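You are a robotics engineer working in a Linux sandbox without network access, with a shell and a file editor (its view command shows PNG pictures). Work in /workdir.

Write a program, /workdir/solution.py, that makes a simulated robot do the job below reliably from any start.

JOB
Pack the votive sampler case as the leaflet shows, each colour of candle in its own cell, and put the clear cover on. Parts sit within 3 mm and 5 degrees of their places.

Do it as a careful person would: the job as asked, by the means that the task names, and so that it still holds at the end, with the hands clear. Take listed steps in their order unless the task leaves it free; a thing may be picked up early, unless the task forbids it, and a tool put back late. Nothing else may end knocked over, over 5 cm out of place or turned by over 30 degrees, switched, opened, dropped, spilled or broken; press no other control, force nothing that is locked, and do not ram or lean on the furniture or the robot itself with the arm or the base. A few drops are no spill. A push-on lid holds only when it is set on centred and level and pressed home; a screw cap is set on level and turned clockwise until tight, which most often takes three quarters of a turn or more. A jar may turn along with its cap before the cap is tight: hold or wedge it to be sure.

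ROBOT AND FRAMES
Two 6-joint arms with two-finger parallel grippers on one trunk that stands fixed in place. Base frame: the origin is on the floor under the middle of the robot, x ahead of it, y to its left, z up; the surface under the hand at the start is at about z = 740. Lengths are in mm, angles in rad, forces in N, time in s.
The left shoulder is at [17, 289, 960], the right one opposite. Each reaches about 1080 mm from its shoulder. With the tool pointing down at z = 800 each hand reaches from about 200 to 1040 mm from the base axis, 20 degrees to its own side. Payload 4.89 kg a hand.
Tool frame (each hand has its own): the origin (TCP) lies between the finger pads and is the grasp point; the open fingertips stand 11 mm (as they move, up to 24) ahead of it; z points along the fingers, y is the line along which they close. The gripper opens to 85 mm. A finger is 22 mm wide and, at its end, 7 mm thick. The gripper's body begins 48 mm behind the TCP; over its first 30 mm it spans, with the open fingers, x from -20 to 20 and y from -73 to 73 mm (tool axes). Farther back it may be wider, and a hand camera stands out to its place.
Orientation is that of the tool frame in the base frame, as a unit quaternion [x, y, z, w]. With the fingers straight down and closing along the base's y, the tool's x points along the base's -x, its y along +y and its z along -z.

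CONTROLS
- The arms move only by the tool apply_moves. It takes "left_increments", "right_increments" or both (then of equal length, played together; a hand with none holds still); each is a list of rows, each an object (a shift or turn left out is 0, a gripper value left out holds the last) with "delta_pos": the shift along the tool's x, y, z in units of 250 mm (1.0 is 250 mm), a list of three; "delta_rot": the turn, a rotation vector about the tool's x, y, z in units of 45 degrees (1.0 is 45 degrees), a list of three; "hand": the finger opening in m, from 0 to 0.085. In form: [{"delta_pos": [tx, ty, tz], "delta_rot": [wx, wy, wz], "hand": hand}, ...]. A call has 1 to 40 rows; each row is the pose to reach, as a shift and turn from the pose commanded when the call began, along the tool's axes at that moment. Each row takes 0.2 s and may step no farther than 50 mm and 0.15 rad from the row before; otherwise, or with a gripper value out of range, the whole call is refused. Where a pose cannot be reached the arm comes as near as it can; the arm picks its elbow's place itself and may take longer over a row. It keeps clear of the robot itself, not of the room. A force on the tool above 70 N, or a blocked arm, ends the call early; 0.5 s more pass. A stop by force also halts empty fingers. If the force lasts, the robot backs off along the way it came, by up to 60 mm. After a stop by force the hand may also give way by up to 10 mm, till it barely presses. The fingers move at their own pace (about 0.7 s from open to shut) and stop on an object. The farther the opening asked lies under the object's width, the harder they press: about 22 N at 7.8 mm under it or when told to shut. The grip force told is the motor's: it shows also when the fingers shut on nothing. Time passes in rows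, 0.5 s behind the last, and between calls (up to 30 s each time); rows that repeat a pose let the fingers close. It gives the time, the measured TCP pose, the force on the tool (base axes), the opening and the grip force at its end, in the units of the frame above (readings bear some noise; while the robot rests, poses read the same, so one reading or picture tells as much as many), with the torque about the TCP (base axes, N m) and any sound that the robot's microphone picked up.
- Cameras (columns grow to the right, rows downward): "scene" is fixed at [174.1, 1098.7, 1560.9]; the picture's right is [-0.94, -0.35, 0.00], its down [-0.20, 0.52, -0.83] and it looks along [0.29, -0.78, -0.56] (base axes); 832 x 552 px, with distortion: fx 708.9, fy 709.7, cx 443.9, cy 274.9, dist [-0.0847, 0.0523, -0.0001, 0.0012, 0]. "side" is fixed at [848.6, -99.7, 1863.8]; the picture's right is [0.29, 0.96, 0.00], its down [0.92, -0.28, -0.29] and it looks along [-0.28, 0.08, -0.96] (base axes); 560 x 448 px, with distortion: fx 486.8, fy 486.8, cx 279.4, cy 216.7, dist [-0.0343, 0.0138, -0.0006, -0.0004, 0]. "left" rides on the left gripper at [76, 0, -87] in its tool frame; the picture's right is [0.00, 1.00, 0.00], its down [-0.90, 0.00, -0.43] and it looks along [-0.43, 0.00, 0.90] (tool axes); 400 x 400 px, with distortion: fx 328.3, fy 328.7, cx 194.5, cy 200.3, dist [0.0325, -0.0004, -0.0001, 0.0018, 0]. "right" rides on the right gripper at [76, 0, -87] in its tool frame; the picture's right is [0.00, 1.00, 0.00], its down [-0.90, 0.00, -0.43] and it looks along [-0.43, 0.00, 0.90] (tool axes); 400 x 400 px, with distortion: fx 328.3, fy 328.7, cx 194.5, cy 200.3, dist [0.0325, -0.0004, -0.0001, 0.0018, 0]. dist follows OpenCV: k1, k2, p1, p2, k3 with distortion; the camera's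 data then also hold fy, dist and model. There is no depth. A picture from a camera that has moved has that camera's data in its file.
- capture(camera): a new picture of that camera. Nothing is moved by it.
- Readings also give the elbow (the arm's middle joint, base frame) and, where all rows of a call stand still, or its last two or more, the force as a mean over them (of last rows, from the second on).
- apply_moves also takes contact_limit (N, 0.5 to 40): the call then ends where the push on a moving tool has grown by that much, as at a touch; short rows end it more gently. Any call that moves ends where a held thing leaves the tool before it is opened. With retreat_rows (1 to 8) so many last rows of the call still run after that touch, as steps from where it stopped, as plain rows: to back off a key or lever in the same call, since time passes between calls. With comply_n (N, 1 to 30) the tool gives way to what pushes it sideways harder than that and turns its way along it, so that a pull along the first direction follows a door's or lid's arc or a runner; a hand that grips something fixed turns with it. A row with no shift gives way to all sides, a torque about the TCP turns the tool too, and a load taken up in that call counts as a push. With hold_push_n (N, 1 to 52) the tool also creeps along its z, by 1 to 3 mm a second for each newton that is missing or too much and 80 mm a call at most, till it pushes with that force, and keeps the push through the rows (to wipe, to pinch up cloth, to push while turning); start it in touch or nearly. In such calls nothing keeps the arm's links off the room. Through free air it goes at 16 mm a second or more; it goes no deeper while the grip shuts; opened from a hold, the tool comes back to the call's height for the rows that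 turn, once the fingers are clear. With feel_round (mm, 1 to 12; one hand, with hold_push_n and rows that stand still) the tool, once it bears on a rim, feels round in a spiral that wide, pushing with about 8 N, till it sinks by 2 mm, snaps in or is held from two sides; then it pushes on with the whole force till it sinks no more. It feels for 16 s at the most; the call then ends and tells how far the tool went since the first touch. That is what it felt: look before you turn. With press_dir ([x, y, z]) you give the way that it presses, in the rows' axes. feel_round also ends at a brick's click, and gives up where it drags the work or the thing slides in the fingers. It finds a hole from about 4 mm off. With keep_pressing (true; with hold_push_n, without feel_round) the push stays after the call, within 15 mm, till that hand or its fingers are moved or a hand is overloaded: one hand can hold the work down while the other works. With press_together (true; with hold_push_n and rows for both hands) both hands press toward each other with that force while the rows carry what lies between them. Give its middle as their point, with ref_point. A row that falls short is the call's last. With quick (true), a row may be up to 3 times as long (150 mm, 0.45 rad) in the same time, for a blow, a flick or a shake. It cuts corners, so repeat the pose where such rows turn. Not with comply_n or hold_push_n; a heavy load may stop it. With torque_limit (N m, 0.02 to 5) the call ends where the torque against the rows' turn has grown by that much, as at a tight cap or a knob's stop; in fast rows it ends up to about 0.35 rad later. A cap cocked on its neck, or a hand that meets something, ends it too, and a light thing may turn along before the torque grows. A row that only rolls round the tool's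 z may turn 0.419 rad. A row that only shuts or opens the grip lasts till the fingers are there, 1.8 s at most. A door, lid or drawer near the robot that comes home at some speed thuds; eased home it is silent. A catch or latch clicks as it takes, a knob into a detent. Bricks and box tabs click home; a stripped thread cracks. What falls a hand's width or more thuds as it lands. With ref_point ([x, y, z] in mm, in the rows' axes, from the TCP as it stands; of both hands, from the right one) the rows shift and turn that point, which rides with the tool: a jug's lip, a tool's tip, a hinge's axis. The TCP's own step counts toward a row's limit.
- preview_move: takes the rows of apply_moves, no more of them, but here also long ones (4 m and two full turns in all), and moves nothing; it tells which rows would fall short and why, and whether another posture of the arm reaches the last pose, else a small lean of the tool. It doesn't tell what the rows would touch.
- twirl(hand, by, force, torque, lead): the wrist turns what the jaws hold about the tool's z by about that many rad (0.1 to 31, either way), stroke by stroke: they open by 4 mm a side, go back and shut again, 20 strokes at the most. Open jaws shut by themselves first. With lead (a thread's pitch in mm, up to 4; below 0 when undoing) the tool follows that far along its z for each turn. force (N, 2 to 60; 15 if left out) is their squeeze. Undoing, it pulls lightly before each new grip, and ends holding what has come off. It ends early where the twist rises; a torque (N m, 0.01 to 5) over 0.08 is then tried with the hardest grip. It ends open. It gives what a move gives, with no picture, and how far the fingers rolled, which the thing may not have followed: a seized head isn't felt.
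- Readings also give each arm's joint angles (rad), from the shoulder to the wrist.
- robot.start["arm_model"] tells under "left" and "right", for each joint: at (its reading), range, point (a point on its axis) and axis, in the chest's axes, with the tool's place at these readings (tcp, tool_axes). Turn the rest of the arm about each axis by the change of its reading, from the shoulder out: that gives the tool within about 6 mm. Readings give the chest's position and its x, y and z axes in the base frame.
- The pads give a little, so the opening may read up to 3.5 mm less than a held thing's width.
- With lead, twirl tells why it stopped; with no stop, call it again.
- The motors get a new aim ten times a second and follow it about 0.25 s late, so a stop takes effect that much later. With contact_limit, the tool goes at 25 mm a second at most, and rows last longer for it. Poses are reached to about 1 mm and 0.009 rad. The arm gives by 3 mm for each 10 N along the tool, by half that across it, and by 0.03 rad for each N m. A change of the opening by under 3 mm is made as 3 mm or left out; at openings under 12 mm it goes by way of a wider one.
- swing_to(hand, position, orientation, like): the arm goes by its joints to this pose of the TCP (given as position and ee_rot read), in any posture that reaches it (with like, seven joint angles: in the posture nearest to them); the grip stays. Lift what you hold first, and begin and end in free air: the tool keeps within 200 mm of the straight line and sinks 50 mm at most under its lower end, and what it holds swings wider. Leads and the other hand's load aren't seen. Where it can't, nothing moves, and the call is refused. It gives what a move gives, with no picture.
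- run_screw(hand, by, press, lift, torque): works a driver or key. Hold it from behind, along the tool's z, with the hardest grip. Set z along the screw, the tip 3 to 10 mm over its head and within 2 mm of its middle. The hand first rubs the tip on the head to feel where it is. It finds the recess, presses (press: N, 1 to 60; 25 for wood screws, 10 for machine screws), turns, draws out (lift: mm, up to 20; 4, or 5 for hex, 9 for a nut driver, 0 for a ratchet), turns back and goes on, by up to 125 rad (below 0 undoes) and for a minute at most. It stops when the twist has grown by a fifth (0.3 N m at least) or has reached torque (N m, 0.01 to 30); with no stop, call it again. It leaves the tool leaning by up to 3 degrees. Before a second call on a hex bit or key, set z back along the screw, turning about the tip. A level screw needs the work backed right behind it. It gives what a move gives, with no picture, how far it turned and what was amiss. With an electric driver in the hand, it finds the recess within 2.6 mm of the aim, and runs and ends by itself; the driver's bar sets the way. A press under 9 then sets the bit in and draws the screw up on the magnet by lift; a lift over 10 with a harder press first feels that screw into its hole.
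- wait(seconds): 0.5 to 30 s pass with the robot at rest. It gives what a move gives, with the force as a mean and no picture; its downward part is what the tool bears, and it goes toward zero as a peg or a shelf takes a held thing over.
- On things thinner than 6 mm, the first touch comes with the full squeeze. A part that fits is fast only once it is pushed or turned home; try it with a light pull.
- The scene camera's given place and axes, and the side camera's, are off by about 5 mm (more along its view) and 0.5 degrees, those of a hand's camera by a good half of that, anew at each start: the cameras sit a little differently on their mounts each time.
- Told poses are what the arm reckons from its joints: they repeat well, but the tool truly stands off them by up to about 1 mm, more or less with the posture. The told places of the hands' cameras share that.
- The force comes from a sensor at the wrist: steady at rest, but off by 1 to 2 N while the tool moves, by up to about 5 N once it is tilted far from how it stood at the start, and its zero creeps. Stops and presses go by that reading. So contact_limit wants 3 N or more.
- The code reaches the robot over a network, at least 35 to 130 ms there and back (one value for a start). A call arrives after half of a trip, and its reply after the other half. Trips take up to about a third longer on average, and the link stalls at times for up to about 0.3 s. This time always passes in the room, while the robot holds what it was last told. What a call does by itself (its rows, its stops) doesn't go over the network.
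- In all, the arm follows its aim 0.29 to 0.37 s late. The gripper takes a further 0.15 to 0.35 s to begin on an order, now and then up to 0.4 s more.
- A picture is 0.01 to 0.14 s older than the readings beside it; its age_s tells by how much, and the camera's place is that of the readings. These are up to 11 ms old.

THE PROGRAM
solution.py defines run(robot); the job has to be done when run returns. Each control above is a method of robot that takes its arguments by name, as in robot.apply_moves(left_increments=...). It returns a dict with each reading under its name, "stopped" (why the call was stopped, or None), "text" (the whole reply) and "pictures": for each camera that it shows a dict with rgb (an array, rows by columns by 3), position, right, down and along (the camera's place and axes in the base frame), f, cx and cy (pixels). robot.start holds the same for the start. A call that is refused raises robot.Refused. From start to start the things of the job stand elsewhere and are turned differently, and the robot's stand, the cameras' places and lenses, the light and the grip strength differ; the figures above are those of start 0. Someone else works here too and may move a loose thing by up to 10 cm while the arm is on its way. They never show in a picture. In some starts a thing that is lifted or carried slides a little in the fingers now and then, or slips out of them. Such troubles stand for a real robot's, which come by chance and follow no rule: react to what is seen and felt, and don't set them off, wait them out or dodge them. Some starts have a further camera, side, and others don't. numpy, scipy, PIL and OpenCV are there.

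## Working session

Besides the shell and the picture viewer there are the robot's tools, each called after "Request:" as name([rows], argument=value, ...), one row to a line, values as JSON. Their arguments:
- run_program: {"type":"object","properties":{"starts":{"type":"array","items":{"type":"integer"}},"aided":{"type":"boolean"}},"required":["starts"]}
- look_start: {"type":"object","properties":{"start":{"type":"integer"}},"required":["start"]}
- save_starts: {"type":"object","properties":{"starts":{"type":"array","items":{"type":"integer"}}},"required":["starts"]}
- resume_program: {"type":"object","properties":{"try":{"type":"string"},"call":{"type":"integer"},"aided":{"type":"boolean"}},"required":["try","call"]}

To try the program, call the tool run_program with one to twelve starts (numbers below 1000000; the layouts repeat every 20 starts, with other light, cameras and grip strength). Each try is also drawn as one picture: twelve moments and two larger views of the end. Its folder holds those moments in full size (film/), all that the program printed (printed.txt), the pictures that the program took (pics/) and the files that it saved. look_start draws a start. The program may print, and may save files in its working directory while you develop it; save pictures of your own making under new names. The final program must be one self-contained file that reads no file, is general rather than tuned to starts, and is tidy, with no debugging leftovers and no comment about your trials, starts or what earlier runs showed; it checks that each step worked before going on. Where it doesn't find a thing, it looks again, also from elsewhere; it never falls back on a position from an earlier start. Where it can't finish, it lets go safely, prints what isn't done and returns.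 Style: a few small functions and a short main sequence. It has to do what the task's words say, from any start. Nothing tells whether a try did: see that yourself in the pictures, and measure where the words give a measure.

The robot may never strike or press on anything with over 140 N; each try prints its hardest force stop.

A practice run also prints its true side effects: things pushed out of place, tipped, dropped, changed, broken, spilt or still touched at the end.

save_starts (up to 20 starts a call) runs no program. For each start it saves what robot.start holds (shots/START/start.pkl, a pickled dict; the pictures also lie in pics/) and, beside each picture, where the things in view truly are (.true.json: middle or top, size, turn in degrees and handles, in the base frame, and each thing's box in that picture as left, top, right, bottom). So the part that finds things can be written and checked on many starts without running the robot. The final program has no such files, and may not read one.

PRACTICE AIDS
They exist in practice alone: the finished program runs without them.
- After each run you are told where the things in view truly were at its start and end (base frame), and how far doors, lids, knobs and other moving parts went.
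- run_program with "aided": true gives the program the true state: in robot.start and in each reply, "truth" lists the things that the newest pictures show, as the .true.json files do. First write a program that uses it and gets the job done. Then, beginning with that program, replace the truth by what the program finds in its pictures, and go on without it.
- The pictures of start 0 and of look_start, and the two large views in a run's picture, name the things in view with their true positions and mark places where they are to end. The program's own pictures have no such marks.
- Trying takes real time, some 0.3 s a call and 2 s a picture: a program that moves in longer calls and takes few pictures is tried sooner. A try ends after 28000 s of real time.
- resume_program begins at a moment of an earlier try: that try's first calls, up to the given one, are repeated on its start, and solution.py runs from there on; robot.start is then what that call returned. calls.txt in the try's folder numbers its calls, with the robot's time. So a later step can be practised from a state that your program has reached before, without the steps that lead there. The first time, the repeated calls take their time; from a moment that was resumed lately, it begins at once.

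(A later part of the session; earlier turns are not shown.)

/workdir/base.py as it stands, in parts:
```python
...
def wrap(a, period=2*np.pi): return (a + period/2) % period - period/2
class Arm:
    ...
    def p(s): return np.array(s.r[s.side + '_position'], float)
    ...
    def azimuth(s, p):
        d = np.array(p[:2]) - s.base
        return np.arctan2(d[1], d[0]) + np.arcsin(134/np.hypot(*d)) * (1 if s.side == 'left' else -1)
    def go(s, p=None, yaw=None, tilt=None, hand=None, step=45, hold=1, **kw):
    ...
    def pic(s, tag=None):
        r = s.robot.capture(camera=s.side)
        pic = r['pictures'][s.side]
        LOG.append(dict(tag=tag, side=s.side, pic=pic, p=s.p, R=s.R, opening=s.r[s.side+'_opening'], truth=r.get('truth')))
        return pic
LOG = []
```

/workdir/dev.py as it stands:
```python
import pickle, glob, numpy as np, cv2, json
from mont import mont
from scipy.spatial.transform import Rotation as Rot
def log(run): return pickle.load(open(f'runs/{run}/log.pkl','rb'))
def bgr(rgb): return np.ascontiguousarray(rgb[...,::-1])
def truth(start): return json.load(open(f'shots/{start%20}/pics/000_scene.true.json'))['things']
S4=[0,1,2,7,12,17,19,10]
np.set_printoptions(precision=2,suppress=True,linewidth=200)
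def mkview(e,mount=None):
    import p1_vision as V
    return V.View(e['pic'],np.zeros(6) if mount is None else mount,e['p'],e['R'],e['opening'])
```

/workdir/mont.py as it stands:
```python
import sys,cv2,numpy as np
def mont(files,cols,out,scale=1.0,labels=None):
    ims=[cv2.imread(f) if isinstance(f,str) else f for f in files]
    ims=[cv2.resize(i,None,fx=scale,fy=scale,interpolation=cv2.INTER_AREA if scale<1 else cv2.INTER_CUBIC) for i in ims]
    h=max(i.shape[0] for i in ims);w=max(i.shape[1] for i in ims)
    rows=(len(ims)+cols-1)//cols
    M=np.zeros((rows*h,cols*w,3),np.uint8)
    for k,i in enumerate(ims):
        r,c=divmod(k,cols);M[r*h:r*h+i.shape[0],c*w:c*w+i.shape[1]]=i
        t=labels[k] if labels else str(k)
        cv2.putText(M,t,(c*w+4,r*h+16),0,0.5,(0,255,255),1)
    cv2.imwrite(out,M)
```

View /workdir/start0/pics/000_scene.png

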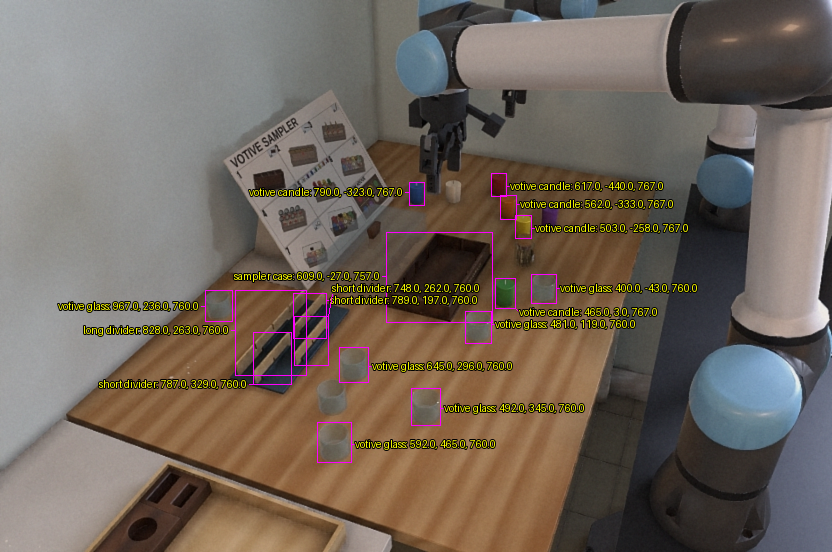

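View /workdir/start0/pics/000_side.png

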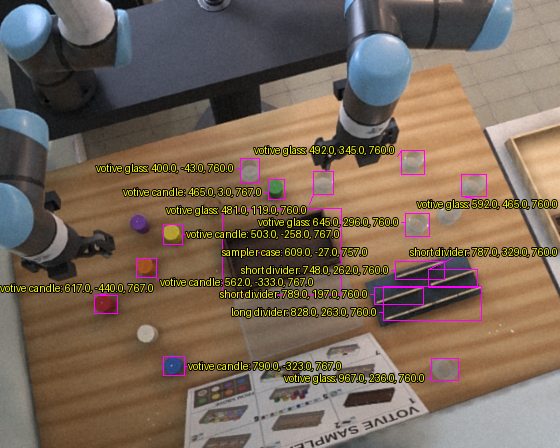

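```bash
cd /workdir && cat solution.py | tail -40; cat shots/0/pics/000_scene.true.json | head -c 2500; ls runs; python3 -c "
from dev import *
for s in range(20):
    T=truth(s); print(s,' '.join('%d,%d'%tuple(t['centre'][:2]) for t in T), T[0]['yaw'],T[1]['yaw'])
"
```

```text
        s.yaw, s.tilt = yaw, tilt
        while poses:
            part, poses = poses[:40], poses[40:]
            p0, R0 = s.p, s.R
            rows = [dict(delta_pos=list(R0.T@(q-p0)/250), delta_rot=list(Rot.from_matrix(R0.T@Q).as_rotvec()/(np.pi/4))) for q, Q in part]
            if hand is not None:
                for r in rows: r['hand'] = hand / 1000
            s.r = s.robot.apply_moves(**{s.side + '_increments': rows}, **kw)
        return s.r
    def pic(s, tag=None):
        r = s.robot.capture(camera=s.side)
        pic = r['pictures'][s.side]
        LOG.append(dict(tag=tag, side=s.side, pic=pic, p=s.p, R=s.R, opening=s.r[s.side+'_opening'], truth=r.get('truth')))
        return pic
LOG = []
def run(robot):
    np.set_printoptions(precision=1, suppress=True)
    A = Arm(robot, 'left')
    p0, R0 = A.p, A.R
    cmd = [p0.copy(), down(0)]
    def mv(p, yaw, hold=0, step=40, tag='', **kw):
        p = np.array(p, float); R = down(yaw)
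        d = cmd[1].T@(p-cmd[0]); w = Rot.from_matrix(cmd[1].T@R).as_rotvec()
        n = int(max(1, np.ceil(np.linalg.norm(d)/step), np.ceil(np.linalg.norm(w)/.14)))
        rows = [dict(delta_pos=list(d*k/n/250), delta_rot=list(w*k/n/(np.pi/4))) for k in list(range(1,n+1))+[n]*hold]
        A.r = robot.apply_moves(left_increments=rows, **kw); cmd[:] = p, R
        print(tag, A.p-p, Rot.from_matrix(A.R@R.T).as_rotvec()*1000, A.r['time_s'])
    for p, y in (((600, 250, 900), 0), ((600, 0, 900), 1.), ((700, 100, 900), -1.)):
        p = np.array(p, float)
        mv(p, y, tag='go')
        mv(p, y, tag=' still')
        mv(p, y, 4, tag=' still')
        mv(p+[0,0,-40], y, 1, tag=' down')
        mv(p+[0,0,-40], y, 3, tag=' still')
        mv(p+[.5,0,-40], y, 1, tag=' +.5')
        mv(p+[1,0,-40], y+.004, 1, tag=' +1')
        mv(p+[1,0,-50], y+.004, 1, tag=' down10')
        mv(p+[1,0,-60], y+.004, 1, tag=' down10 slow', step=2)
        mv(p+[1,0,-70], y+.004, 1, tag=' down10 contact', contact_limit=5)
        mv(p+[1,0,0], y+.004, 3, tag=' up')
{"time_s": 0.0, "things": [{"name": "sampler case", "centre": [609.0, -27.0, 757.0], "size": [253.0, 135.0, 34.0], "yaw": -90.0, "tilt": 0, "foot_top_z": [740.0, 774.0], "box": [386, 232, 492, 322]}, {"name": "long divider", "centre": [828.0, 263.0, 760.0], "size": [232.0, 3.0, 28.0], "yaw": -89.0, "tilt": 0, "foot_top_z": [746.0, 774.0], "box": [235, 290, 306, 375]}, {"name": "short divider", "centre": [787.0, 329.0, 760.0], "size": [114.0, 3.0, 28.0], "yaw": -89.0, "tilt": 0, "foot_top_z": [746.0, 774.0], "box": [253, 332, 291, 384]}, {"name": "short divider", "centre": [789.0, 197.0, 760.0], "size": [114.0, 3.0, 28.0], "yaw": -89.0, "tilt": 0, "foot_top_z": [746.0, 774.0], "box": [293, 293, 326, 338]}, {"name": "short divider",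 "centre": [748.0, 262.0, 760.0], "size": [114.0, 3.0, 28.0], "yaw": -89.0, "tilt": 0, "foot_top_z": [746.0, 774.0], "box": [294, 316, 328, 365]}, {"name": "votive glass", "centre": [400.0, -43.0, 760.0], "size": [46.0, 46.0, 40.0], "yaw": 168.0, "tilt": 0, "foot_top_z": [740.0, 780.0], "box": [531, 274, 556, 303]}, {"name": "votive candle", "centre": [617.0, -440.0, 767.0], "size": [37.0, 37.0, 54.0], "yaw": 19.0, "tilt": 0, "foot_top_z": [740.0, 794.0], "box": [491, 173, 506, 196]}, {"name": "votive glass", "centre": [592.0, 465.0, 760.0], "size": [46.0, 46.0, 40.0], "yaw": 132.0, "tilt": 0, "foot_top_z": [740.0, 780.0], "box": [317, 422, 351, 462]}, {"name": "votive candle", "centre": [562.0, -333.0, 767.0], "size": [37.0, 37.0, 54.0], "yaw": 179.0, "tilt": 0, "foot_top_z": [740.0, 794.0], "box": [500, 195, 516, 219]}, {"name": "votive glass", "centre": [481.0, 119.0, 760.0], "size": [46.0, 46.0, 40.0], "yaw": 47.0, "tilt": 0, "foot_top_z": [740.0, 780.0], "box": [465, 311, 491, 343]}, {"name": "votive candle", "centre": [503.0, -258.0, 767.0], "size": [37.0, 37.0, 54.0], "yaw": -66.0, "tilt": 0, "foot_top_z": [740.0, 794.0], "box": [515, 215, 531, 238]}, {"name": "votive glass", "centre": [645.0, 296.0, 760.0], "size": [46.0, 46.0, 40.0], "yaw": -180.0, "tilt": 0, "foot_top_z": [740.0, 780.0], "box": [339, 347, 368, 382]}, {"name": "votive candle", "centre": [465.0, 3.0, 767.0], "size": [37.0, 37.0, 54.0], "yaw": 169.0, "tilt": 0, "foot_top_z": [740.0, 794.0], "box": [495, 278, 515, 308]}, {"name": "votive glass", "centre": [492.0, 345.0, 760.0], "size": [46.0, 46.0, 40.0], "yaw": 78.0, "tilt": 0, "foot_top_z": [740.0, 780.0], "box": [411, 388, 440, 425]}, {"name": "votive candle", "centre": [790.0, -323.0, 767.0], "size": [37002_start0
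003_start0
003_start1
004_start0
004_start1
004_start10
004_start12
004_start17
004_start19
004_start2
004_start7
005_start0
006_start1
0 609,-27 828,263 787,329 789,197 748,262 400,-43 617,-440 592,465 562,-333 481,119 503,-258 645,296 465,3 492,345 790,-323 967,236 -90.0 -89.0
1 468,1 809,320 769,386 769,254 729,320 639,423 643,-228 655,160 509,-142 628,253 572,-190 395,350 692,-373 881,226 355,-163 550,258 -8.0 -90.0
2 512,-113 860,337 801,388 842,262 784,313 499,48 533,-314 587,288 661,-313 643,93 680,-450 534,194 763,-224 505,363 702,-235 684,343 -8.0 -72.0
3 601,10 864,343 812,400 838,271 786,328 486,186 649,-430 459,428 648,-249 580,221 676,-173 693,261 482,-401 381,252 426,-210 689,358 -90.0 -79.0
4 551,10 759,320 719,386 719,254 679,320 414,270 760,-311 686,504 600,-495 558,337 543,-220 410,485 562,-343 399,13 711,-374 833,288 -90.0 -90.0
5 551,10 772,362 739,432 725,301 692,370 480,342 571,-533 581,312 632,-190 582,410 567,-432 458,182 723,-187 608,203 428,9 738,190 -90.0 -96.0
6 707,1 865,285 820,348 829,216 785,279 537,204 520,-142 679,189 847,-195 610,370 603,-83 898,469 464,-309 678,381 759,-439 497,32 -90.0 -86.0
7 712,33 979,341 927,398 953,269 901,325 583,-33 685,-354 679,262 710,-189 502,484 794,-156 538,390 784,-281 754,412 645,-167 679,532 88.0 -79.0
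8 557,-30 748,278 709,344 707,212 668,279 422,47 552,-420 450,161 632,-255 592,272 719,-400 404,286 559,-230 871,254 362,-95 463,363 -89.0 -91.0
9 594,46 873,278 835,345 831,213 793,280 615,180 658,-408 959,216 489,-261 825,480 874,-366 527,227 774,-467 687,363 818,-197 554,349 -167.0 -92.0
10 494,2 859,270 819,336 819,204 779,270 920,280 449,-431 645,254 661,-368 680,426 523,-422 672,178 535,-577 507,395 490,-159 594,347 152.0 -90.0
11 464,-100 761,208 729,279 714,148 682,218 419,293 533,-602 589,425 624,-476 435,49 385,-278 499,413 518,-304 601,68 576,-242 347,35 5.0 -97.0
12 428,-15 765,288 726,354 725,222 685,288 399,308 539,-225 593,213 576,-387 577,296 622,-312 506,393 462,-200 437,215 659,-228 877,365 151.0 -90.0
13 513,-74 802,204 768,273 757,142 722,211 587,87 548,-420 669,444 618,-440 571,163 668,-283 449,78 545,-532 561,248 757,-308 878,260 -162.0 -95.0
14 550,-9 898,308 855,372 861,240 818,304 691,127 731,-251 574,400 748,-164 608,301 838,-168 583,229 631,-380 744,351 487,-285 987,208 -3.0 -87.0
15 556,22 730,304 684,366 696,235 650,297 404,38 701,-236 497,232 536,-200 848,237 636,-216 482,553 687,-357 810,379 494,-335 544,323 -85.0 -85.0
16 538,-34 809,320 769,386 769,254 729,320 527,209 700,-283 598,317 550,-424 613,196 464,-178 423,206 597,-347 550,432 487,134 981,283 -1.0 -90.0
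17 551,-1 847,321 815,391 801,260 768,329 625,330 941,-326 608,203 818,-355 822,532 677,-281 695,409 828,-214 685,256 604,-380 965,251 1.0 -96.0
18 701,10 906,346 867,412 865,280 826,346 544,252 814,-489 748,240 830,-144 647,341 717,-316 703,445 720,-232 971,313 485,-396 649,244 -90.0 -91.0
19 556,40 909,320 869,386 869,254 829,320 550,292 955,-310 1058,232 556,-279 628,414 642,-362 722,400 763,-215 746,215 862,-195 769,480 -7.0 -90.0
```

```bash
cd /workdir && cat > t_phys.py <<'EOF'
def show(A, tag):
    r=A.r; s=A.side
    print(tag, 't=%.0f'%r['time_s'], A.p, 'F',np.array(r[s+'_force']), 'T',np.array(r[s+'_torque'])*10, 'open',r[s+'_opening'],'grip',r[s+'_grip_force'], r['stopped'], [l for l in r['text'].split('\n') if 'sound' in l.lower() or 'heard' in l.lower()])
def settle(A,p,yaw=None,**kw):
    A.go(p,yaw,hold=2,**kw)
    for k in range(2):
        if np.linalg.norm(A.p-p)>.5: A.go(p,yaw,hold=2)
def sink(A,dz,step=10,**kw):
    n=int(np.ceil(abs(dz)/step))
    A.r=A.robot.apply_moves(**{A.side+'_increments':[dict(delta_pos=[0,0,dz*k/n/250]) for k in list(range(1,n+1))+[n]]},**kw)
def hand(A,w):
    A.r=A.robot.apply_moves(**{A.side+'_increments':[dict(hand=w/1000)]*3})
def hd(a): return np.array([np.cos(a),np.sin(a),0])
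def run(robot):
    np.set_printoptions(precision=1, suppress=True)
    try: main(robot)
    finally: pickle.dump(LOG,open('log.pkl','wb'))
def main(robot):
    T=robot.start['truth']; T=T['things'] if isinstance(T,dict) else T
    L,R=Arm(robot,'left'),Arm(robot,'right')
    R.go((450,-420,1050))
    case=np.r_[T[0]['centre'][:2],0]; cy=np.radians(T[0]['yaw'])
    cy=wrap(cy+np.pi/2,np.pi)-np.pi/2
    def cell(i,j): return case+hd(cy)*58.5*(i-1.5)+hd(cy+np.pi/2)*29.5*(1-2*j)
    Z=np.array([0,0,1.])
    for k in range(1,5):
        d=np.r_[T[k]['centre'][:2],0]; y=np.radians(T[k]['yaw']); off=0 if k==1 else 22
        g=d+hd(y)*off
        settle(L,g+Z*860,y,hand=24); L.pic(f'div{k} over')
        settle(L,g+Z*810,y); sink(L,27); L.pic(f'div{k} at'); hand(L,0); show(L,'grip'); L.pic(f'div{k} grip')
        sink(L,-10,2); show(L,'lift10'); sink(L,-60); show(L,'lift'); L.pic(f'div{k} held')
        y=cy if k==1 else cy+np.pi/2
        g=case+(0 if k==1 else hd(cy)*58.5*(k-3))+hd(y)*off
        settle(L,g+Z*860,y); L.pic(f'div{k} above'); settle(L,g+Z*818,y); L.pic(f'div{k} near'); show(L,'near')
        for j in range(6):
            sink(L,min(7,L.p[2]-781),contact_limit=6); show(L,' in')
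            if L.r['stopped'] or L.p[2]<782: break
        L.pic(f'div{k} in'); hand(L,16); sink(L,-70); L.pic(f'div{k} done')
    gl=[t for t in T if t['name']=='votive glass']; ca=[t for t in T if t['name']=='votive candle']
    for t,(i,j) in zip((gl[1],gl[3]),((0,0),(1,0))):
        g=np.r_[t['centre'][:2],0]
        settle(L,g+Z*870,0,hand=66); L.pic('glass over'); settle(L,g+Z*815,0); sink(L,815-791.4); L.pic('glass at'); hand(L,36); show(L,'grip'); L.pic('glass grip')
        sink(L,-70); show(L,'lift'); L.pic('glass held')
        g=cell(i,j); y=cy+np.pi/4
        settle(L,g+Z*870,y); L.pic('glass above'); settle(L,g+Z*830,y); L.pic('glass near')
        sink(L,25); show(L,'in'); sink(L,12,contact_limit=4); show(L,'down'); L.pic('glass in'); hand(L,54); show(L,'open'); sink(L,-70); L.pic('glass done')
    L.go((450,420,1050),0)
    for t,(i,j) in zip(ca[:2],((0,0),(1,0))):
        g=np.r_[t['centre'][:2],0]
        settle(R,g+Z*880,0,hand=56); R.pic('candle over'); settle(R,g+Z*825,0); sink(R,825-799.6); R.pic('candle at'); hand(R,30); show(R,'grip'); R.pic('candle grip')
        sink(R,-80); show(R,'lift'); R.pic('candle held')
        g=cell(i,j); y=cy+np.pi/4
        settle(R,g+Z*880,y); R.pic('candle above'); settle(R,g+Z*852,y); R.pic('candle near')
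        sink(R,50,contact_limit=4); show(R,'down'); R.pic('candle in'); hand(R,46); show(R,'open'); sink(R,-70); R.pic('candle done')
    g=np.array([465,-165,0.])
    settle(R,g+Z*900,0,hand=56); R.pic('jar over')
    g=np.array([762,-34.4,0.])
    settle(R,g+Z*910,np.pi/2,hand=40); R.pic('cover over'); settle(R,g+Z*865,np.pi/2); sink(R,865-839); R.pic('cover at'); hand(R,0); show(R,'grip'); R.pic('cover grip')
    sink(R,-80); show(R,'lift'); R.pic('cover held')
    settle(R,case+Z*920,np.pi/2); R.pic('cover above'); settle(R,case+Z*880,np.pi/2); R.pic('cover near')
    sink(R,45,contact_limit=6); show(R,'down'); R.pic('cover in'); sink(R,5,contact_limit=20); show(R,'press'); hand(R,40); sink(R,-80); R.pic('cover done')
EOF
cat base.py t_phys.py > solution.py
```

```text
(no output)
```

Request:
run_program(starts=[0], aided=true)

```text
start 0: the program ran to its end; ended at 296 s after 238 calls; force stops 0; side effects: none; picture: runs/007_start0/film.png
truly, at the start (base frame, mm): sampler case middle [609.0, -27.0, 757.0], turned -90.0 degrees; long divider middle [828.0, 263.0, 760.0], turned -89.0 degrees; short divider middle [787.0, 329.0, 760.0], turned -89.0 degrees; short divider middle [789.0, 197.0, 760.0], turned -89.0 degrees; short divider middle [748.0, 262.0, 760.0], turned -89.0 degrees; votive glass middle [400.0, -43.0, 760.0], turned 168.0 degrees; votive candle middle [617.0, -440.0, 767.0], turned 19.0 degrees; votive glass middle [592.0, 465.0, 760.0], turned 132.0 degrees; votive candle middle [562.0, -333.0, 767.0], turned 179.0 degrees; votive glass middle [481.0, 119.0, 760.0], turned 47.0 degrees; votive candle middle [503.0, -258.0, 767.0], turned -66.0 degrees; votive glass middle [645.0, 296.0, 760.0], turned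 -180.0 degrees; votive candle middle [465.0, 3.0, 767.0], turned 169.0 degrees; votive glass middle [492.0, 345.0, 760.0], turned 78.0 degrees; votive candle middle [790.0, -323.0, 767.0], turned -145.0 degrees; votive glass middle [967.0, 236.0, 760.0], turned 30.0 degrees
truly, at the end (base frame, mm): sampler case middle [609.0, -26.0, 757.0], turned -90.0 degrees; long divider middle [609.0, -27.0, 759.0], turned -90.0 degrees; short divider middle [609.0, 33.0, 759.0], turned 0.0 degrees; short divider middle [608.0, -27.0, 759.0], turned 0.0 degrees; short divider middle [608.0, -85.0, 759.0], turned 0.0 degrees; votive glass middle [400.0, -43.0, 760.0], turned 168.0 degrees; votive candle middle [638.0, 61.0, 777.0], turned -27.0 degrees; votive glass middle [639.0, 60.0, 765.0], turned 87.0 degrees; votive candle middle [638.0, 2.0, 777.0], turned 134.0 degrees; votive glass middle [481.0, 119.0, 760.0], turned 47.0 degrees; votive candle middle [503.0, -258.0, 767.0], turned -66.0 degrees; votive glass middle [639.0, 2.0, 765.0], turned 135.0 degrees; votive candle middle [465.0, 3.0, 767.0], turned 169.0 degrees; votive glass middle [492.0, 345.0, 760.0], turned 78.0 degrees; votive candle middle [790.0, -323.0, 767.0], turned -145.0 degrees; votive glass middle [967.0, 236.0, 760.0], turned 30.0 degrees
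n the tool changed by as much as was asked; the commanded pose now lies on the row's line, as far along as the tool got []
open t=173 [638.6  60.1 796.4] F [ 0.1  0.2 -0.3] T [-0.2  0.2  0.2] open 54.0 grip 0.0 None []
grip t=183 [645.4 296.3 791.2] F [-0.1  0.1 -0.4] T [0.2 0.  0. ] open 44.4 grip 21.4 None []
lift t=186 [644.8 296.1 861.6] F [ 0.   0.  -0.9] T [ 0.1  0.  -0.1] open 44.4 grip 21.3 None []
in t=197 [638.    1.7 805.1] F [-0.7  0.4 -0.1] T [-0.4 -1.   0.1] open 44.4 grip 21.6 None []
down t=198 [638.3   1.4 796.1] F [-1.  -0.2  0.6] T [ 0.7 -1.2  0.3] open 44.4 grip 21.9 stopped in row 3 (left hand): the force on the tool changed by as much as was asked; the commanded pose now lies on the row's line, as far along as the tool got []
open t=200 [638.3   1.4 796.1] F [-0.9 -0.4  0.4] T [ 0.7 -1.2  0.2] open 54.0 grip 0.1 None []
grip t=216 [ 616.6 -439.5  799.7] F [-0.1 -0.1 -0.6] T [ 0.5 -0.1 -0.1] open 36.8 grip 20.7 None []
lift t=218 [ 616.6 -439.6  879.9] F [ 0.5 -0.8 -0.1] T [ 1.3  0.6 -0.2] open 36.8 grip 20.8 None []
down t=227 [638.2  61.3 809.5] F [-0.2 -0.7  0.7] T [ 0.9 -0.7 -0.1] open 36.8 grip 21.0 stopped in row 6 (right hand): the force on the tool changed by as much as was asked; the commanded pose now lies on the row's line, as far along as the tool got []
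open t=229 [638.1  61.3 809.5] F [-0.4 -0.7 -0.4] T [ 1.  -0.6 -0.1] open 46.3 grip 0.0 None []
grip t=246 [ 561.7 -332.6  799.5] F [ 0.2 -0.3 -0.4] T [ 0.5  0.3 -0.1] open 36.8 grip 21.0 None []
lift t=248 [ 561.7 -332.6  879.3] F [ 0.  -0.1 -0.7] T [ 0.3  0.  -0.2] open 36.8 grip 21.3 None []
down t=258 [638.7   2.5 809.6] F [ 0.3 -1.   0.4] T [ 0.9 -0.2 -0.2] open 36.8 grip 20.8 stopped in row 6 (right hand): the force on the tool changed by as much as was asked; the commanded pose now lies on the row's line, as far along as the tool got []
open t=260 [638.6   2.5 809.6] F [-0.1 -0.9 -0.7] T [ 1.3 -0.2 -0.1] open 46.3 grip 0.0 None []
grip t=281 [762.2 -34.4 839.2] F [-0.4 -0.3  0. ] T [ 1.  -0.1  0.2] open 13.6 grip 21.9 None []
lift t=284 [762.  -34.9 918.8] F [-0.4 -0.8 -3.2] T [ 1.2 -0.7 -0.3] open 13.6 grip 21.6 None []
down t=290 [609.1 -26.7 844.2] F [ 0.  -0.3 -2.3] T [ 0.7 -0.1 -0.2] open 13.6 grip 22.2 stopped in row 5 (right hand): the force on the tool changed by as much as was asked; the commanded pose now lies on the row's line, as far along as the tool got []
press t=291 [609.2 -26.6 844.2] F [-2.5 -1.6  7.8] T [ 0.   0.4 -0.3] open 13.6 grip 22.1 None []
```

```bash
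cd /workdir && cut -c1-150 runs/007_start0/printed.txt | head -48; python3 -c "
from dev import *
l=log('007_start0')
print([(i,e['tag']) for i,e in enumerate(l)])
mont([bgr(e['pic']['rgb']) for e in l[:16]],4,'v/a.png',1,[e['tag'] for e in l[:16]])
"
```

```text
grip t=14 [827.4 263.  783.2] F [-0.4  0.   0.4] T [ 0.2 -0.6 -0.1] open 3.2 grip 17.4 None []
lift10 t=16 [827.6 263.  792.6] F [ 0.2  0.4 -0.6] T [-0.6  0.3  0. ] open 2.8 grip 17.3 None []
lift t=18 [827.1 262.9 852.9] F [ 0.1  0.8 -0.7] T [-1.   0.1  0. ] open 2.8 grip 17.8 None []
near t=28 [608.4 -27.3 818.5] F [-0.1  0.5 -0.1] T [-0.7 -0.1  0. ] open 2.8 grip 17.2 None []
 in t=30 [608.6 -27.  811.8] F [ 0.1 -0.1 -0.1] T [0.3 0.1 0.2] open 2.8 grip 17.3 None []
 in t=31 [608.5 -26.9 804.6] F [0.3 0.1 0. ] T [-0.1  0.1  0.1] open 2.8 grip 17.8 None []
 in t=32 [608.5 -27.2 798.2] F [-0.3  0.3  0.4] T [-0.2 -0.6  0. ] open 2.8 grip 16.8 None []
 in t=33 [608.7 -27.3 790.9] F [ 0.3 -0.2 -0.2] T [0.2 0.4 0.2] open 2.8 grip 17.8 None []
 in t=34 [608.6 -27.3 783. ] F [ 0.8 -0.1 -0.3] T [0.1 0.9 0. ] open 2.8 grip 17.3 None []
 in t=36 [608.8 -27.3 782.1] F [0.1 0.2 1.5] T [ 0.7 -0.6  0. ] open 2.8 grip 17.2 None []
grip t=50 [787.2 306.8 782.7] F [-0.2 -0.2 -0.5] T [ 0.4 -0.1  0.1] open 2.8 grip 17.6 None []
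lift10 t=52 [787.2 306.8 792.9] F [-0.4  0.  -0.4] T [ 0.1 -0.5 -0.1] open 2.8 grip 17.1 None []
lift t=54 [787.2 306.9 852.6] F [ 0.3 -0.1 -0.7] T [0.3 0.6 0.1] open 2.8 grip 16.2 None []
near t=65 [631.3  31.4 817.6] F [ 0.2 -0.2  0. ] T [0.4 0.1 0.2] open 2.8 grip 17.1 None []
 in t=66 [631.2  31.6 810.7] F [-0.2  1.   0.1] T [-1.3 -0.2  0.1] open 2.8 grip 17.3 None []
 in t=67 [631.2  31.5 808.3] F [-0.2  0.9 -0.1] T [-1.3  0.1  0.1] open 2.8 grip 17.1 stopped in row 2 (left hand): the force on the tool changed by a
grip t=81 [789.7 174.6 783.3] F [0.2 0.1 0.1] T [0.1 0.7 0.2] open 2.8 grip 16.8 None []
lift10 t=83 [789.6 174.8 793. ] F [ 0.   0.9 -1. ] T [-1.2  0.   0. ] open 2.8 grip 16.9 None []
lift t=85 [789.7 174.9 853. ] F [-0.1  0.6 -0.6] T [-0.7 -0.1 -0.1] open 2.8 grip 17.2 None []
near t=96 [630.4 -27.1 818.9] F [ 0.5 -0.2  0.1] T [0.4 0.7 0.3] open 2.8 grip 17.5 None []
 in t=97 [630.4 -27.5 811.5] F [-0.1  0.   0.6] T [ 0.2 -0.1  0.2] open 2.8 grip 17.2 None []
 in t=98 [630.2 -26.9 804.8] F [ 0.2  0.3 -0.4] T [-0.3  0.3  0. ] open 2.8 grip 16.9 None []
 in t=99 [630.3 -26.6 797.5] F [0.3 0.3 0.1] T [-0.3  0.4  0.1] open 2.8 grip 17.2 None []
 in t=100 [630.  -26.8 790.3] F [-0.3 -0.4 -0.8] T [ 0.7 -0.3  0.1] open 2.8 grip 16.8 None []
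 in t=102 [630.3 -26.9 783.2] F [-0.2  0.2 -0.3] T [-0.4 -0.3  0.2] open 2.8 grip 17.2 None []
 in t=103 [630.1 -26.9 782.1] F [-0.7  0.   2.1] T [ 0.3 -0.2  0.1] open 2.8 grip 17.0 None []
grip t=121 [748.8 239.1 783.1] F [-0.7  0.1 -0.4] T [ 0.  -0.8 -0.1] open 2.8 grip 17.2 None []
lift10 t=123 [748.7 239.2 792.6] F [ 0.3  0.2 -0.5] T [-0.1  0.5 -0.1] open 2.8 grip 17.5 None []
lift t=125 [748.4 239.8 853.2] F [ 0.5  0.4 -0.3] T [-0.5  0.8  0. ] open 2.8 grip 17.3 None []
near t=134 [631.  -85.  818.2] F [ 0.6  0.2 -0.3] T [-0.1  0.7  0.2] open 2.8 grip 16.8 None []
 in t=135 [631.1 -84.9 811.4] F [-0.6  0.3 -0.1] T [-0.4 -0.8  0.1] open 2.8 grip 16.7 None []
 in t=136 [631.1 -85.3 804.4] F [ 0.1 -0.2 -0.1] T [-0.4 -0.2 -0.1] open 2.8 grip 16.8 None []
 in t=138 [631.  -85.2 796.7] F [ 0.   0.2 -0.1] T [-0.1 -0.1  0.1] open 2.8 grip 17.4 None []
 in t=139 [631.2 -85.1 789.9] F [-0.1  0.7  0. ] T [-1.  -0.2  0.1] open 2.8 grip 17.5 None []
 in t=140 [631.1 -85.4 783.2] F [ 0.   0.5 -0.4] T [-0.5  0.   0.1] open 2.8 grip 17.4 None []
 in t=141 [631.2 -85.2 782.4] F [-0.5  0.3  2.6] T [ 0.2 -0.5  0.2] open 2.8 grip 17.0 None []
grip t=157 [592.5 464.7 791.5] F [0.2 0.1 0.1] T [-0.1  0.1  0.1] open 46.1 grip 18.9 None []
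lift t=160 [591.8 465.7 861.3] F [ 0.1  0.6 -0.8] T [-0.8  0.1 -0.1] open 46.1 grip 19.0 None []
in t=170 [638.8  60.1 804.8] F [-0.3  0.5 -0.4] T [-0.6 -0.3  0.1] open 46.1 grip 18.9 None []
down t=171 [638.6  60.2 796.3] F [0.  0.2 0.2] T [-0.4 -0.3  0.2] open 46.1 grip 19.2 stopped in row 3 (left hand): the force on the tool changed by a
open t=173 [638.6  60.1 796.4] F [ 0.1  0.2 -0.3] T [-0.2  0.2  0.2] open 54.0 grip 0.0 None []
grip t=183 [645.4 296.3 791.2] F [-0.1  0.1 -0.4] T [0.2 0.  0. ] open 44.4 grip 21.4 None []
lift t=186 [644.8 296.1 861.6] F [ 0.   0.  -0.9] T [ 0.1  0.  -0.1] open 44.4 grip 21.3 None []
in t=197 [638.    1.7 805.1] F [-0.7  0.4 -0.1] T [-0.4 -1.   0.1] open 44.4 grip 21.6 None []
down t=198 [638.3   1.4 796.1] F [-1.  -0.2  0.6] T [ 0.7 -1.2  0.3] open 44.4 grip 21.9 stopped in row 3 (left hand): the force on the tool changed b
open t=200 [638.3   1.4 796.1] F [-0.9 -0.4  0.4] T [ 0.7 -1.2  0.2] open 54.0 grip 0.1 None []
grip t=216 [ 616.6 -439.5  799.7] F [-0.1 -0.1 -0.6] T [ 0.5 -0.1 -0.1] open 36.8 grip 20.7 None []
lift t=218 [ 616.6 -439.6  879.9] F [ 0.5 -0.8 -0.1] T [ 1.3  0.6 -0.2] open 36.8 grip 20.8 None []
[(0, 'div1 over'), (1, 'div1 at'), (2, 'div1 grip'), (3, 'div1 held'), (4, 'div1 above'), (5, 'div1 near'), (6, 'div1 in'), (7, 'div1 done'), (8, 'div2 over'), (9, 'div2 at'), (10, 'div2 grip'), (11, 'div2 held'), (12, 'div2 above'), (13, 'div2 near'), (14, 'div2 in'), (15, 'div2 done'), (16, 'div3 over'), (17, 'div3 at'), (18, 'div3 grip'), (19, 'div3 held'), (20, 'div3 above'), (21, 'div3 near'), (22, 'div3 in'), (23, 'div3 done'), (24, 'div4 over'), (25, 'div4 at'), (26, 'div4 grip'), (27, 'div4 held'), (28, 'div4 above'), (29, 'div4 near'), (30, 'div4 in'), (31, 'div4 done'), (32, 'glass over'), (33, 'glass at'), (34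, 'glass grip'), (35, 'glass held'), (36, 'glass above'), (37, 'glass near'), (38, 'glass in'), (39, 'glass done'), (40, 'glass over'), (41, 'glass at'), (42, 'glass grip'), (43, 'glass held'), (44, 'glass above'), (45, 'glass near'), (46, 'glass in'), (47, 'glass done'), (48, 'candle over'), (49, 'candle at'), (50, 'candle grip'), (51, 'candle held'), (52, 'candle above'), (53, 'candle near'), (54, 'candle in'), (55, 'candle done'), (56, 'candle over'), (57, 'candle at'), (58, 'candle grip'), (59, 'candle held'), (60, 'candle above'), (61, 'candle near'), (62, 'candle in'), (63, 'candle done'), (64, 'jar over'), (65, 'cover over'), (66, 'cover at'), (67, 'cover grip'), (68, 'cover held'), (69, 'cover above'), (70, 'cover near'), (71, 'cover in'), (72, 'cover done')]
```

View /workdir/v/a.png

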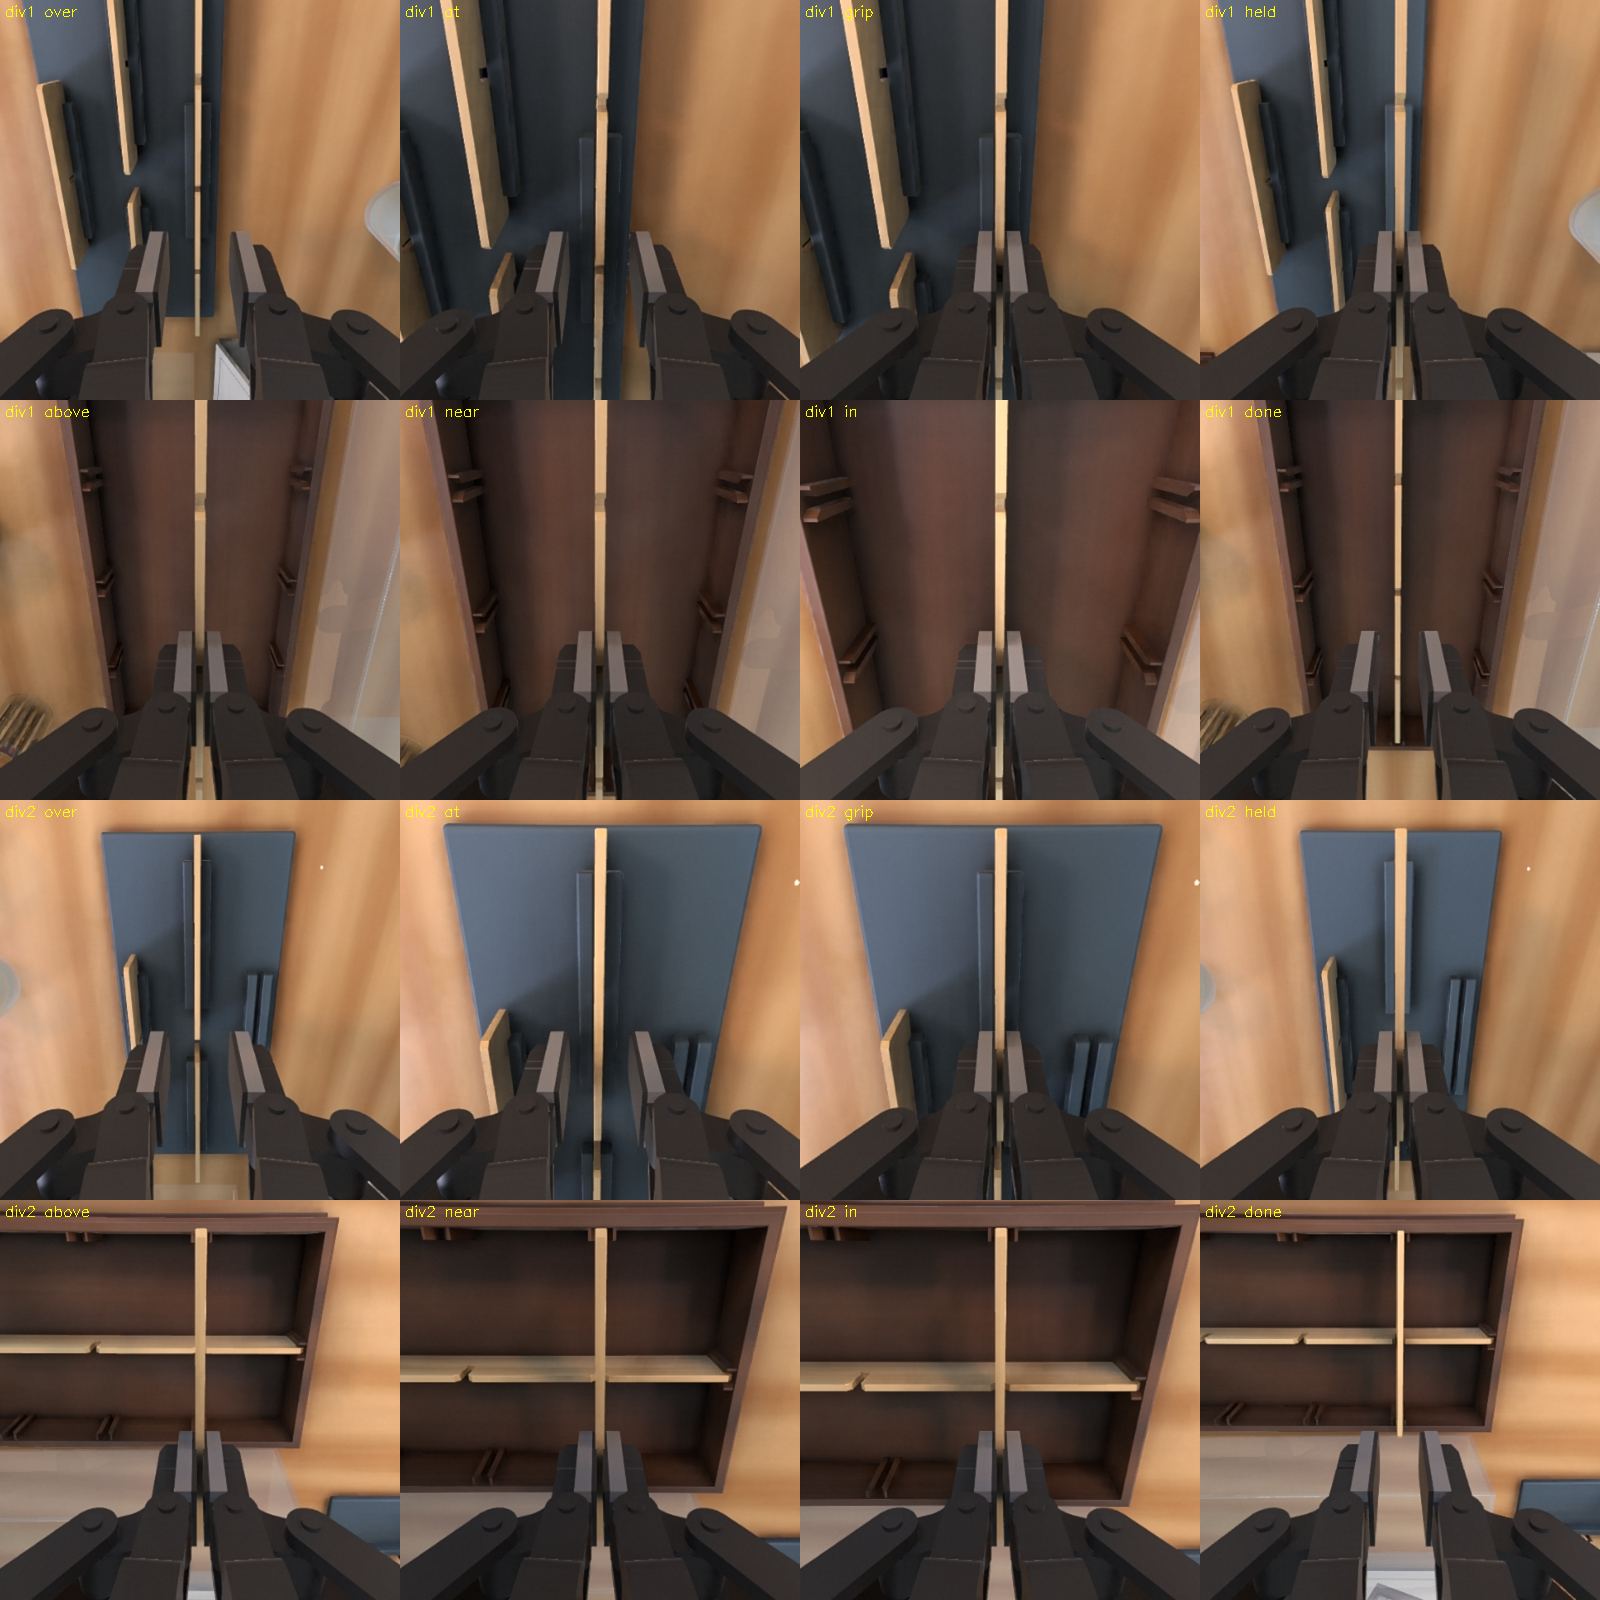

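```bash
cd /workdir && python3 -c "
from dev import *
l=log('007_start0')
I=[40,41,42,43,45,46,47,56,57,59,61,62,63,64,65,66,68,69,71,72]
mont([bgr(l[i]['pic']['rgb']) for i in I],4,'v/a.png',1,[l[i]['tag'] for i in I])
"
```

```text
(no output)
```

View /workdir/v/a.png

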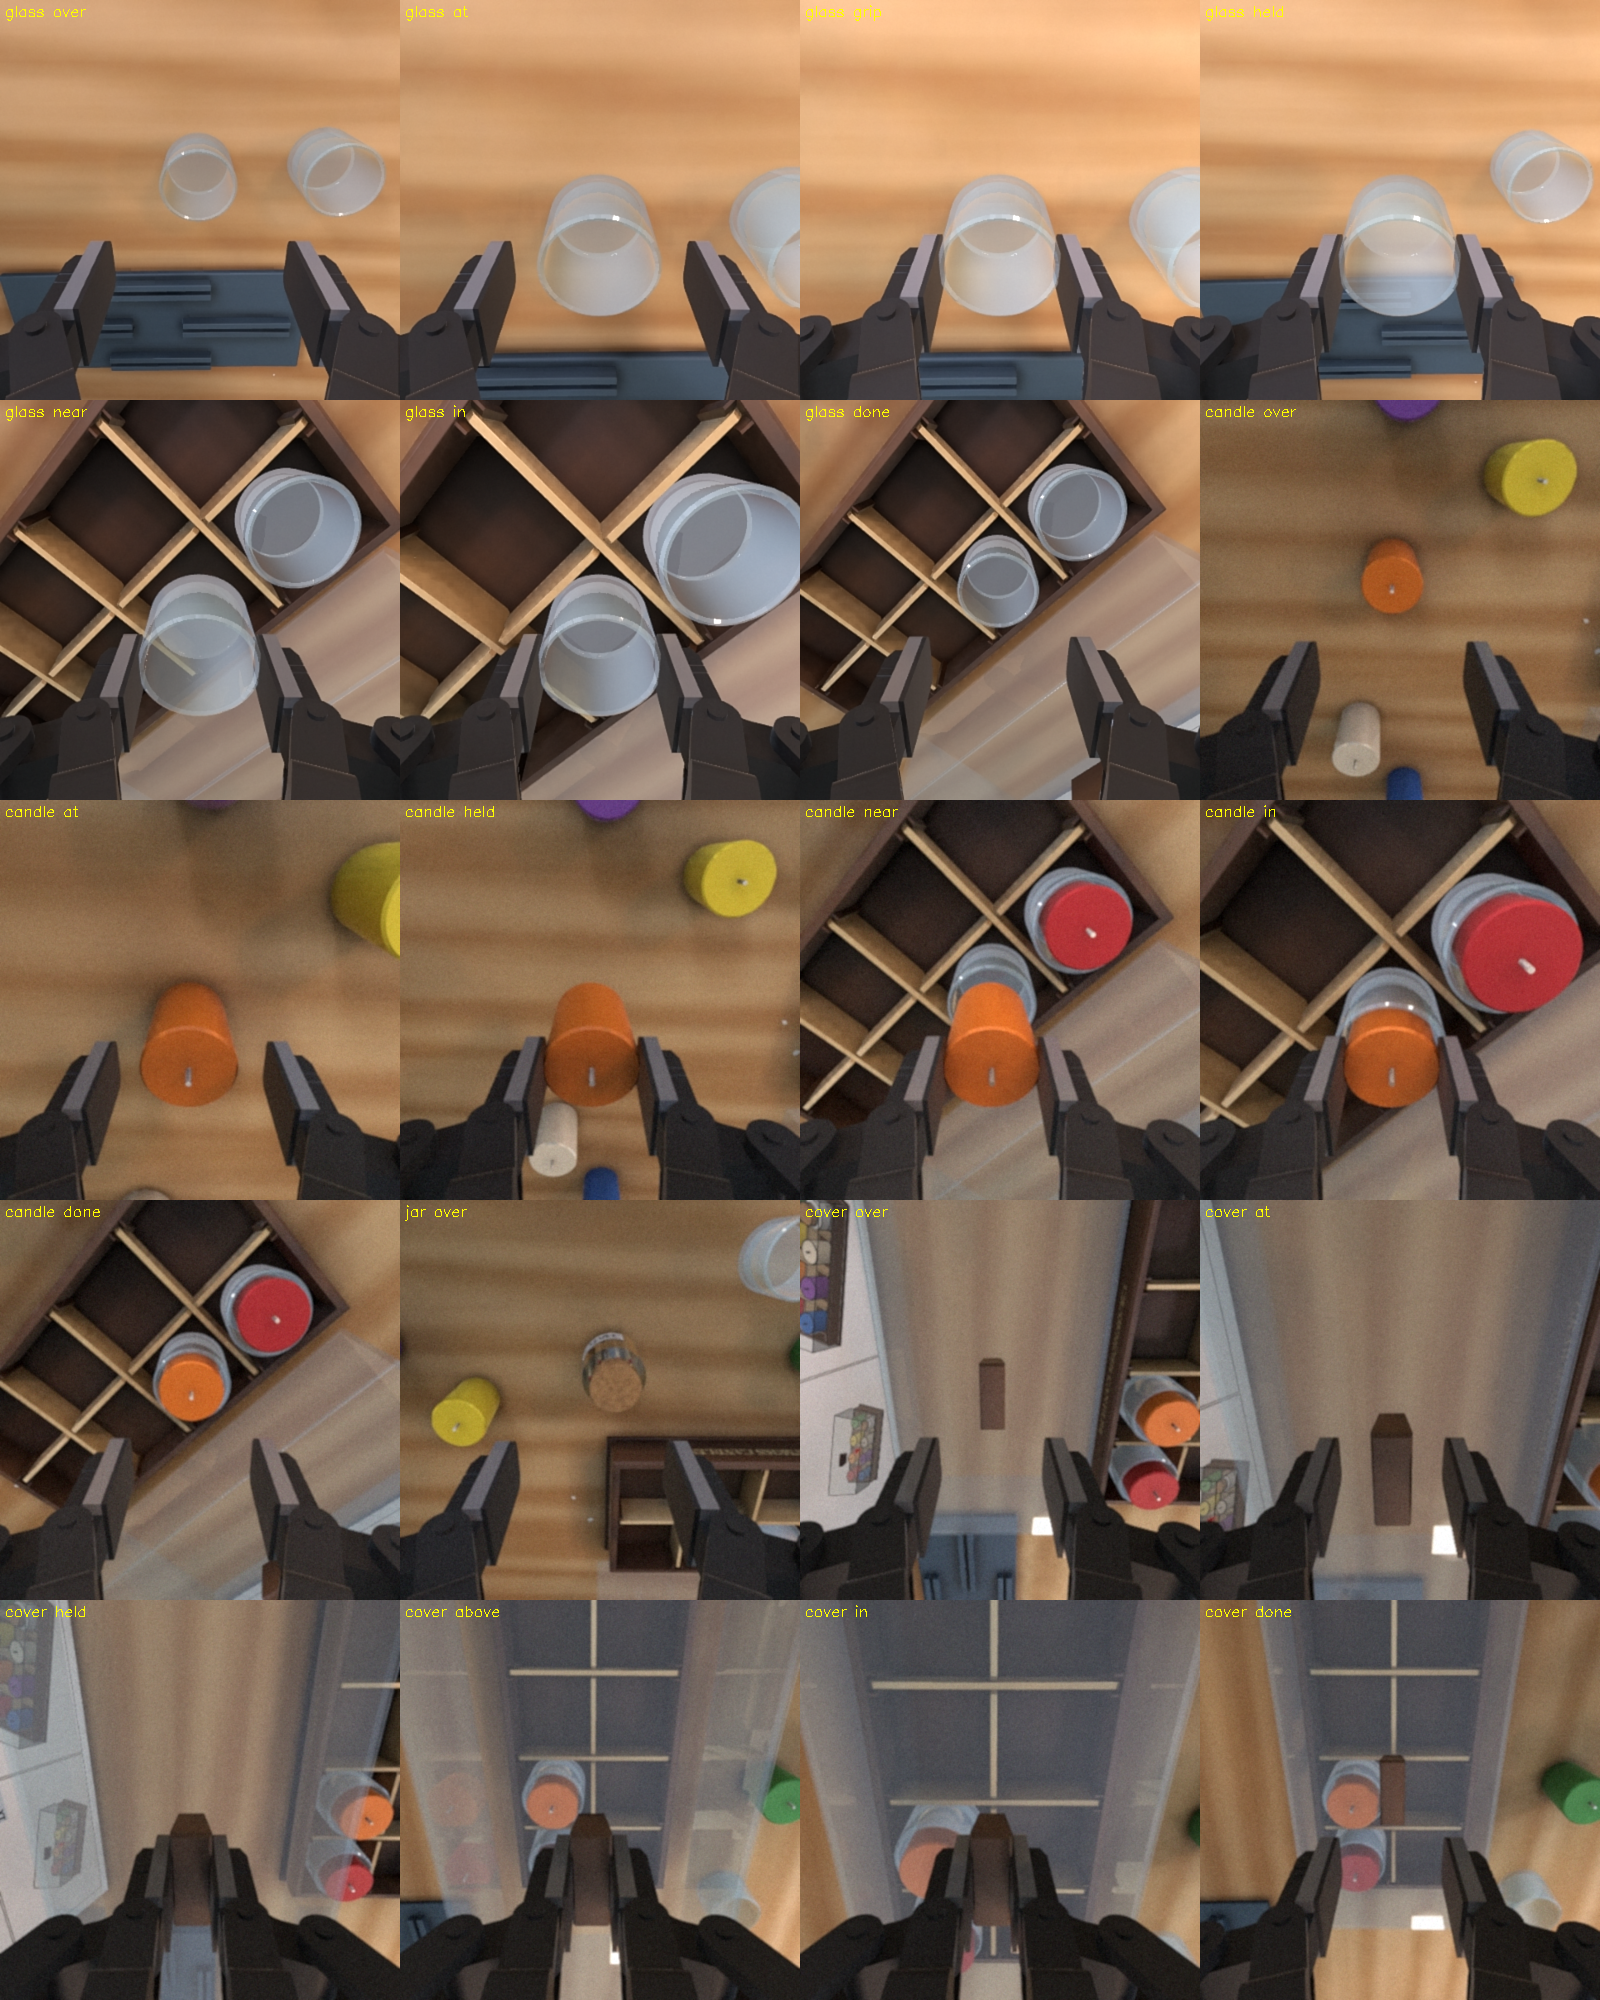

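```bash
cd /workdir && cat > t_survey.py <<'EOF'
def run(robot):
    try: main(robot)
    finally: pickle.dump(LOG,open('log.pkl','wb'))
def main(robot):
    T=robot.start['truth']; T=T['things'] if isinstance(T,dict) else T
    L,R=Arm(robot,'left'),Arm(robot,'right')
    case=np.r_[T[0]['centre'][:2],0]
    for A,s in((L,1),(R,-1)): A.go(A.p*(1,1,0)+(0,0,1080),hand=85); A.go((400,s*440,1080))
    for A,s in((R,-1),(L,1)):
        for x,y in((380,470),(650,480),(780,260),(620,90),(360,140)):
            A.go((x,s*y,1080),0,hold=3); A.pic('survey')
        for (dx,dy,z,yaw) in((0,0,980,0),(0,0,930,1.5),(40,0,1020,-1.5),(0,0,950,-2.8)):
            p=case+(dx,dy,z); A.go(p,A.azimuth(p)+yaw,hold=3); A.pic('case')
        A.go((400,s*440,1080),0)
EOF
cat base.py t_survey.py > solution.py
```

```text
(no output)
```

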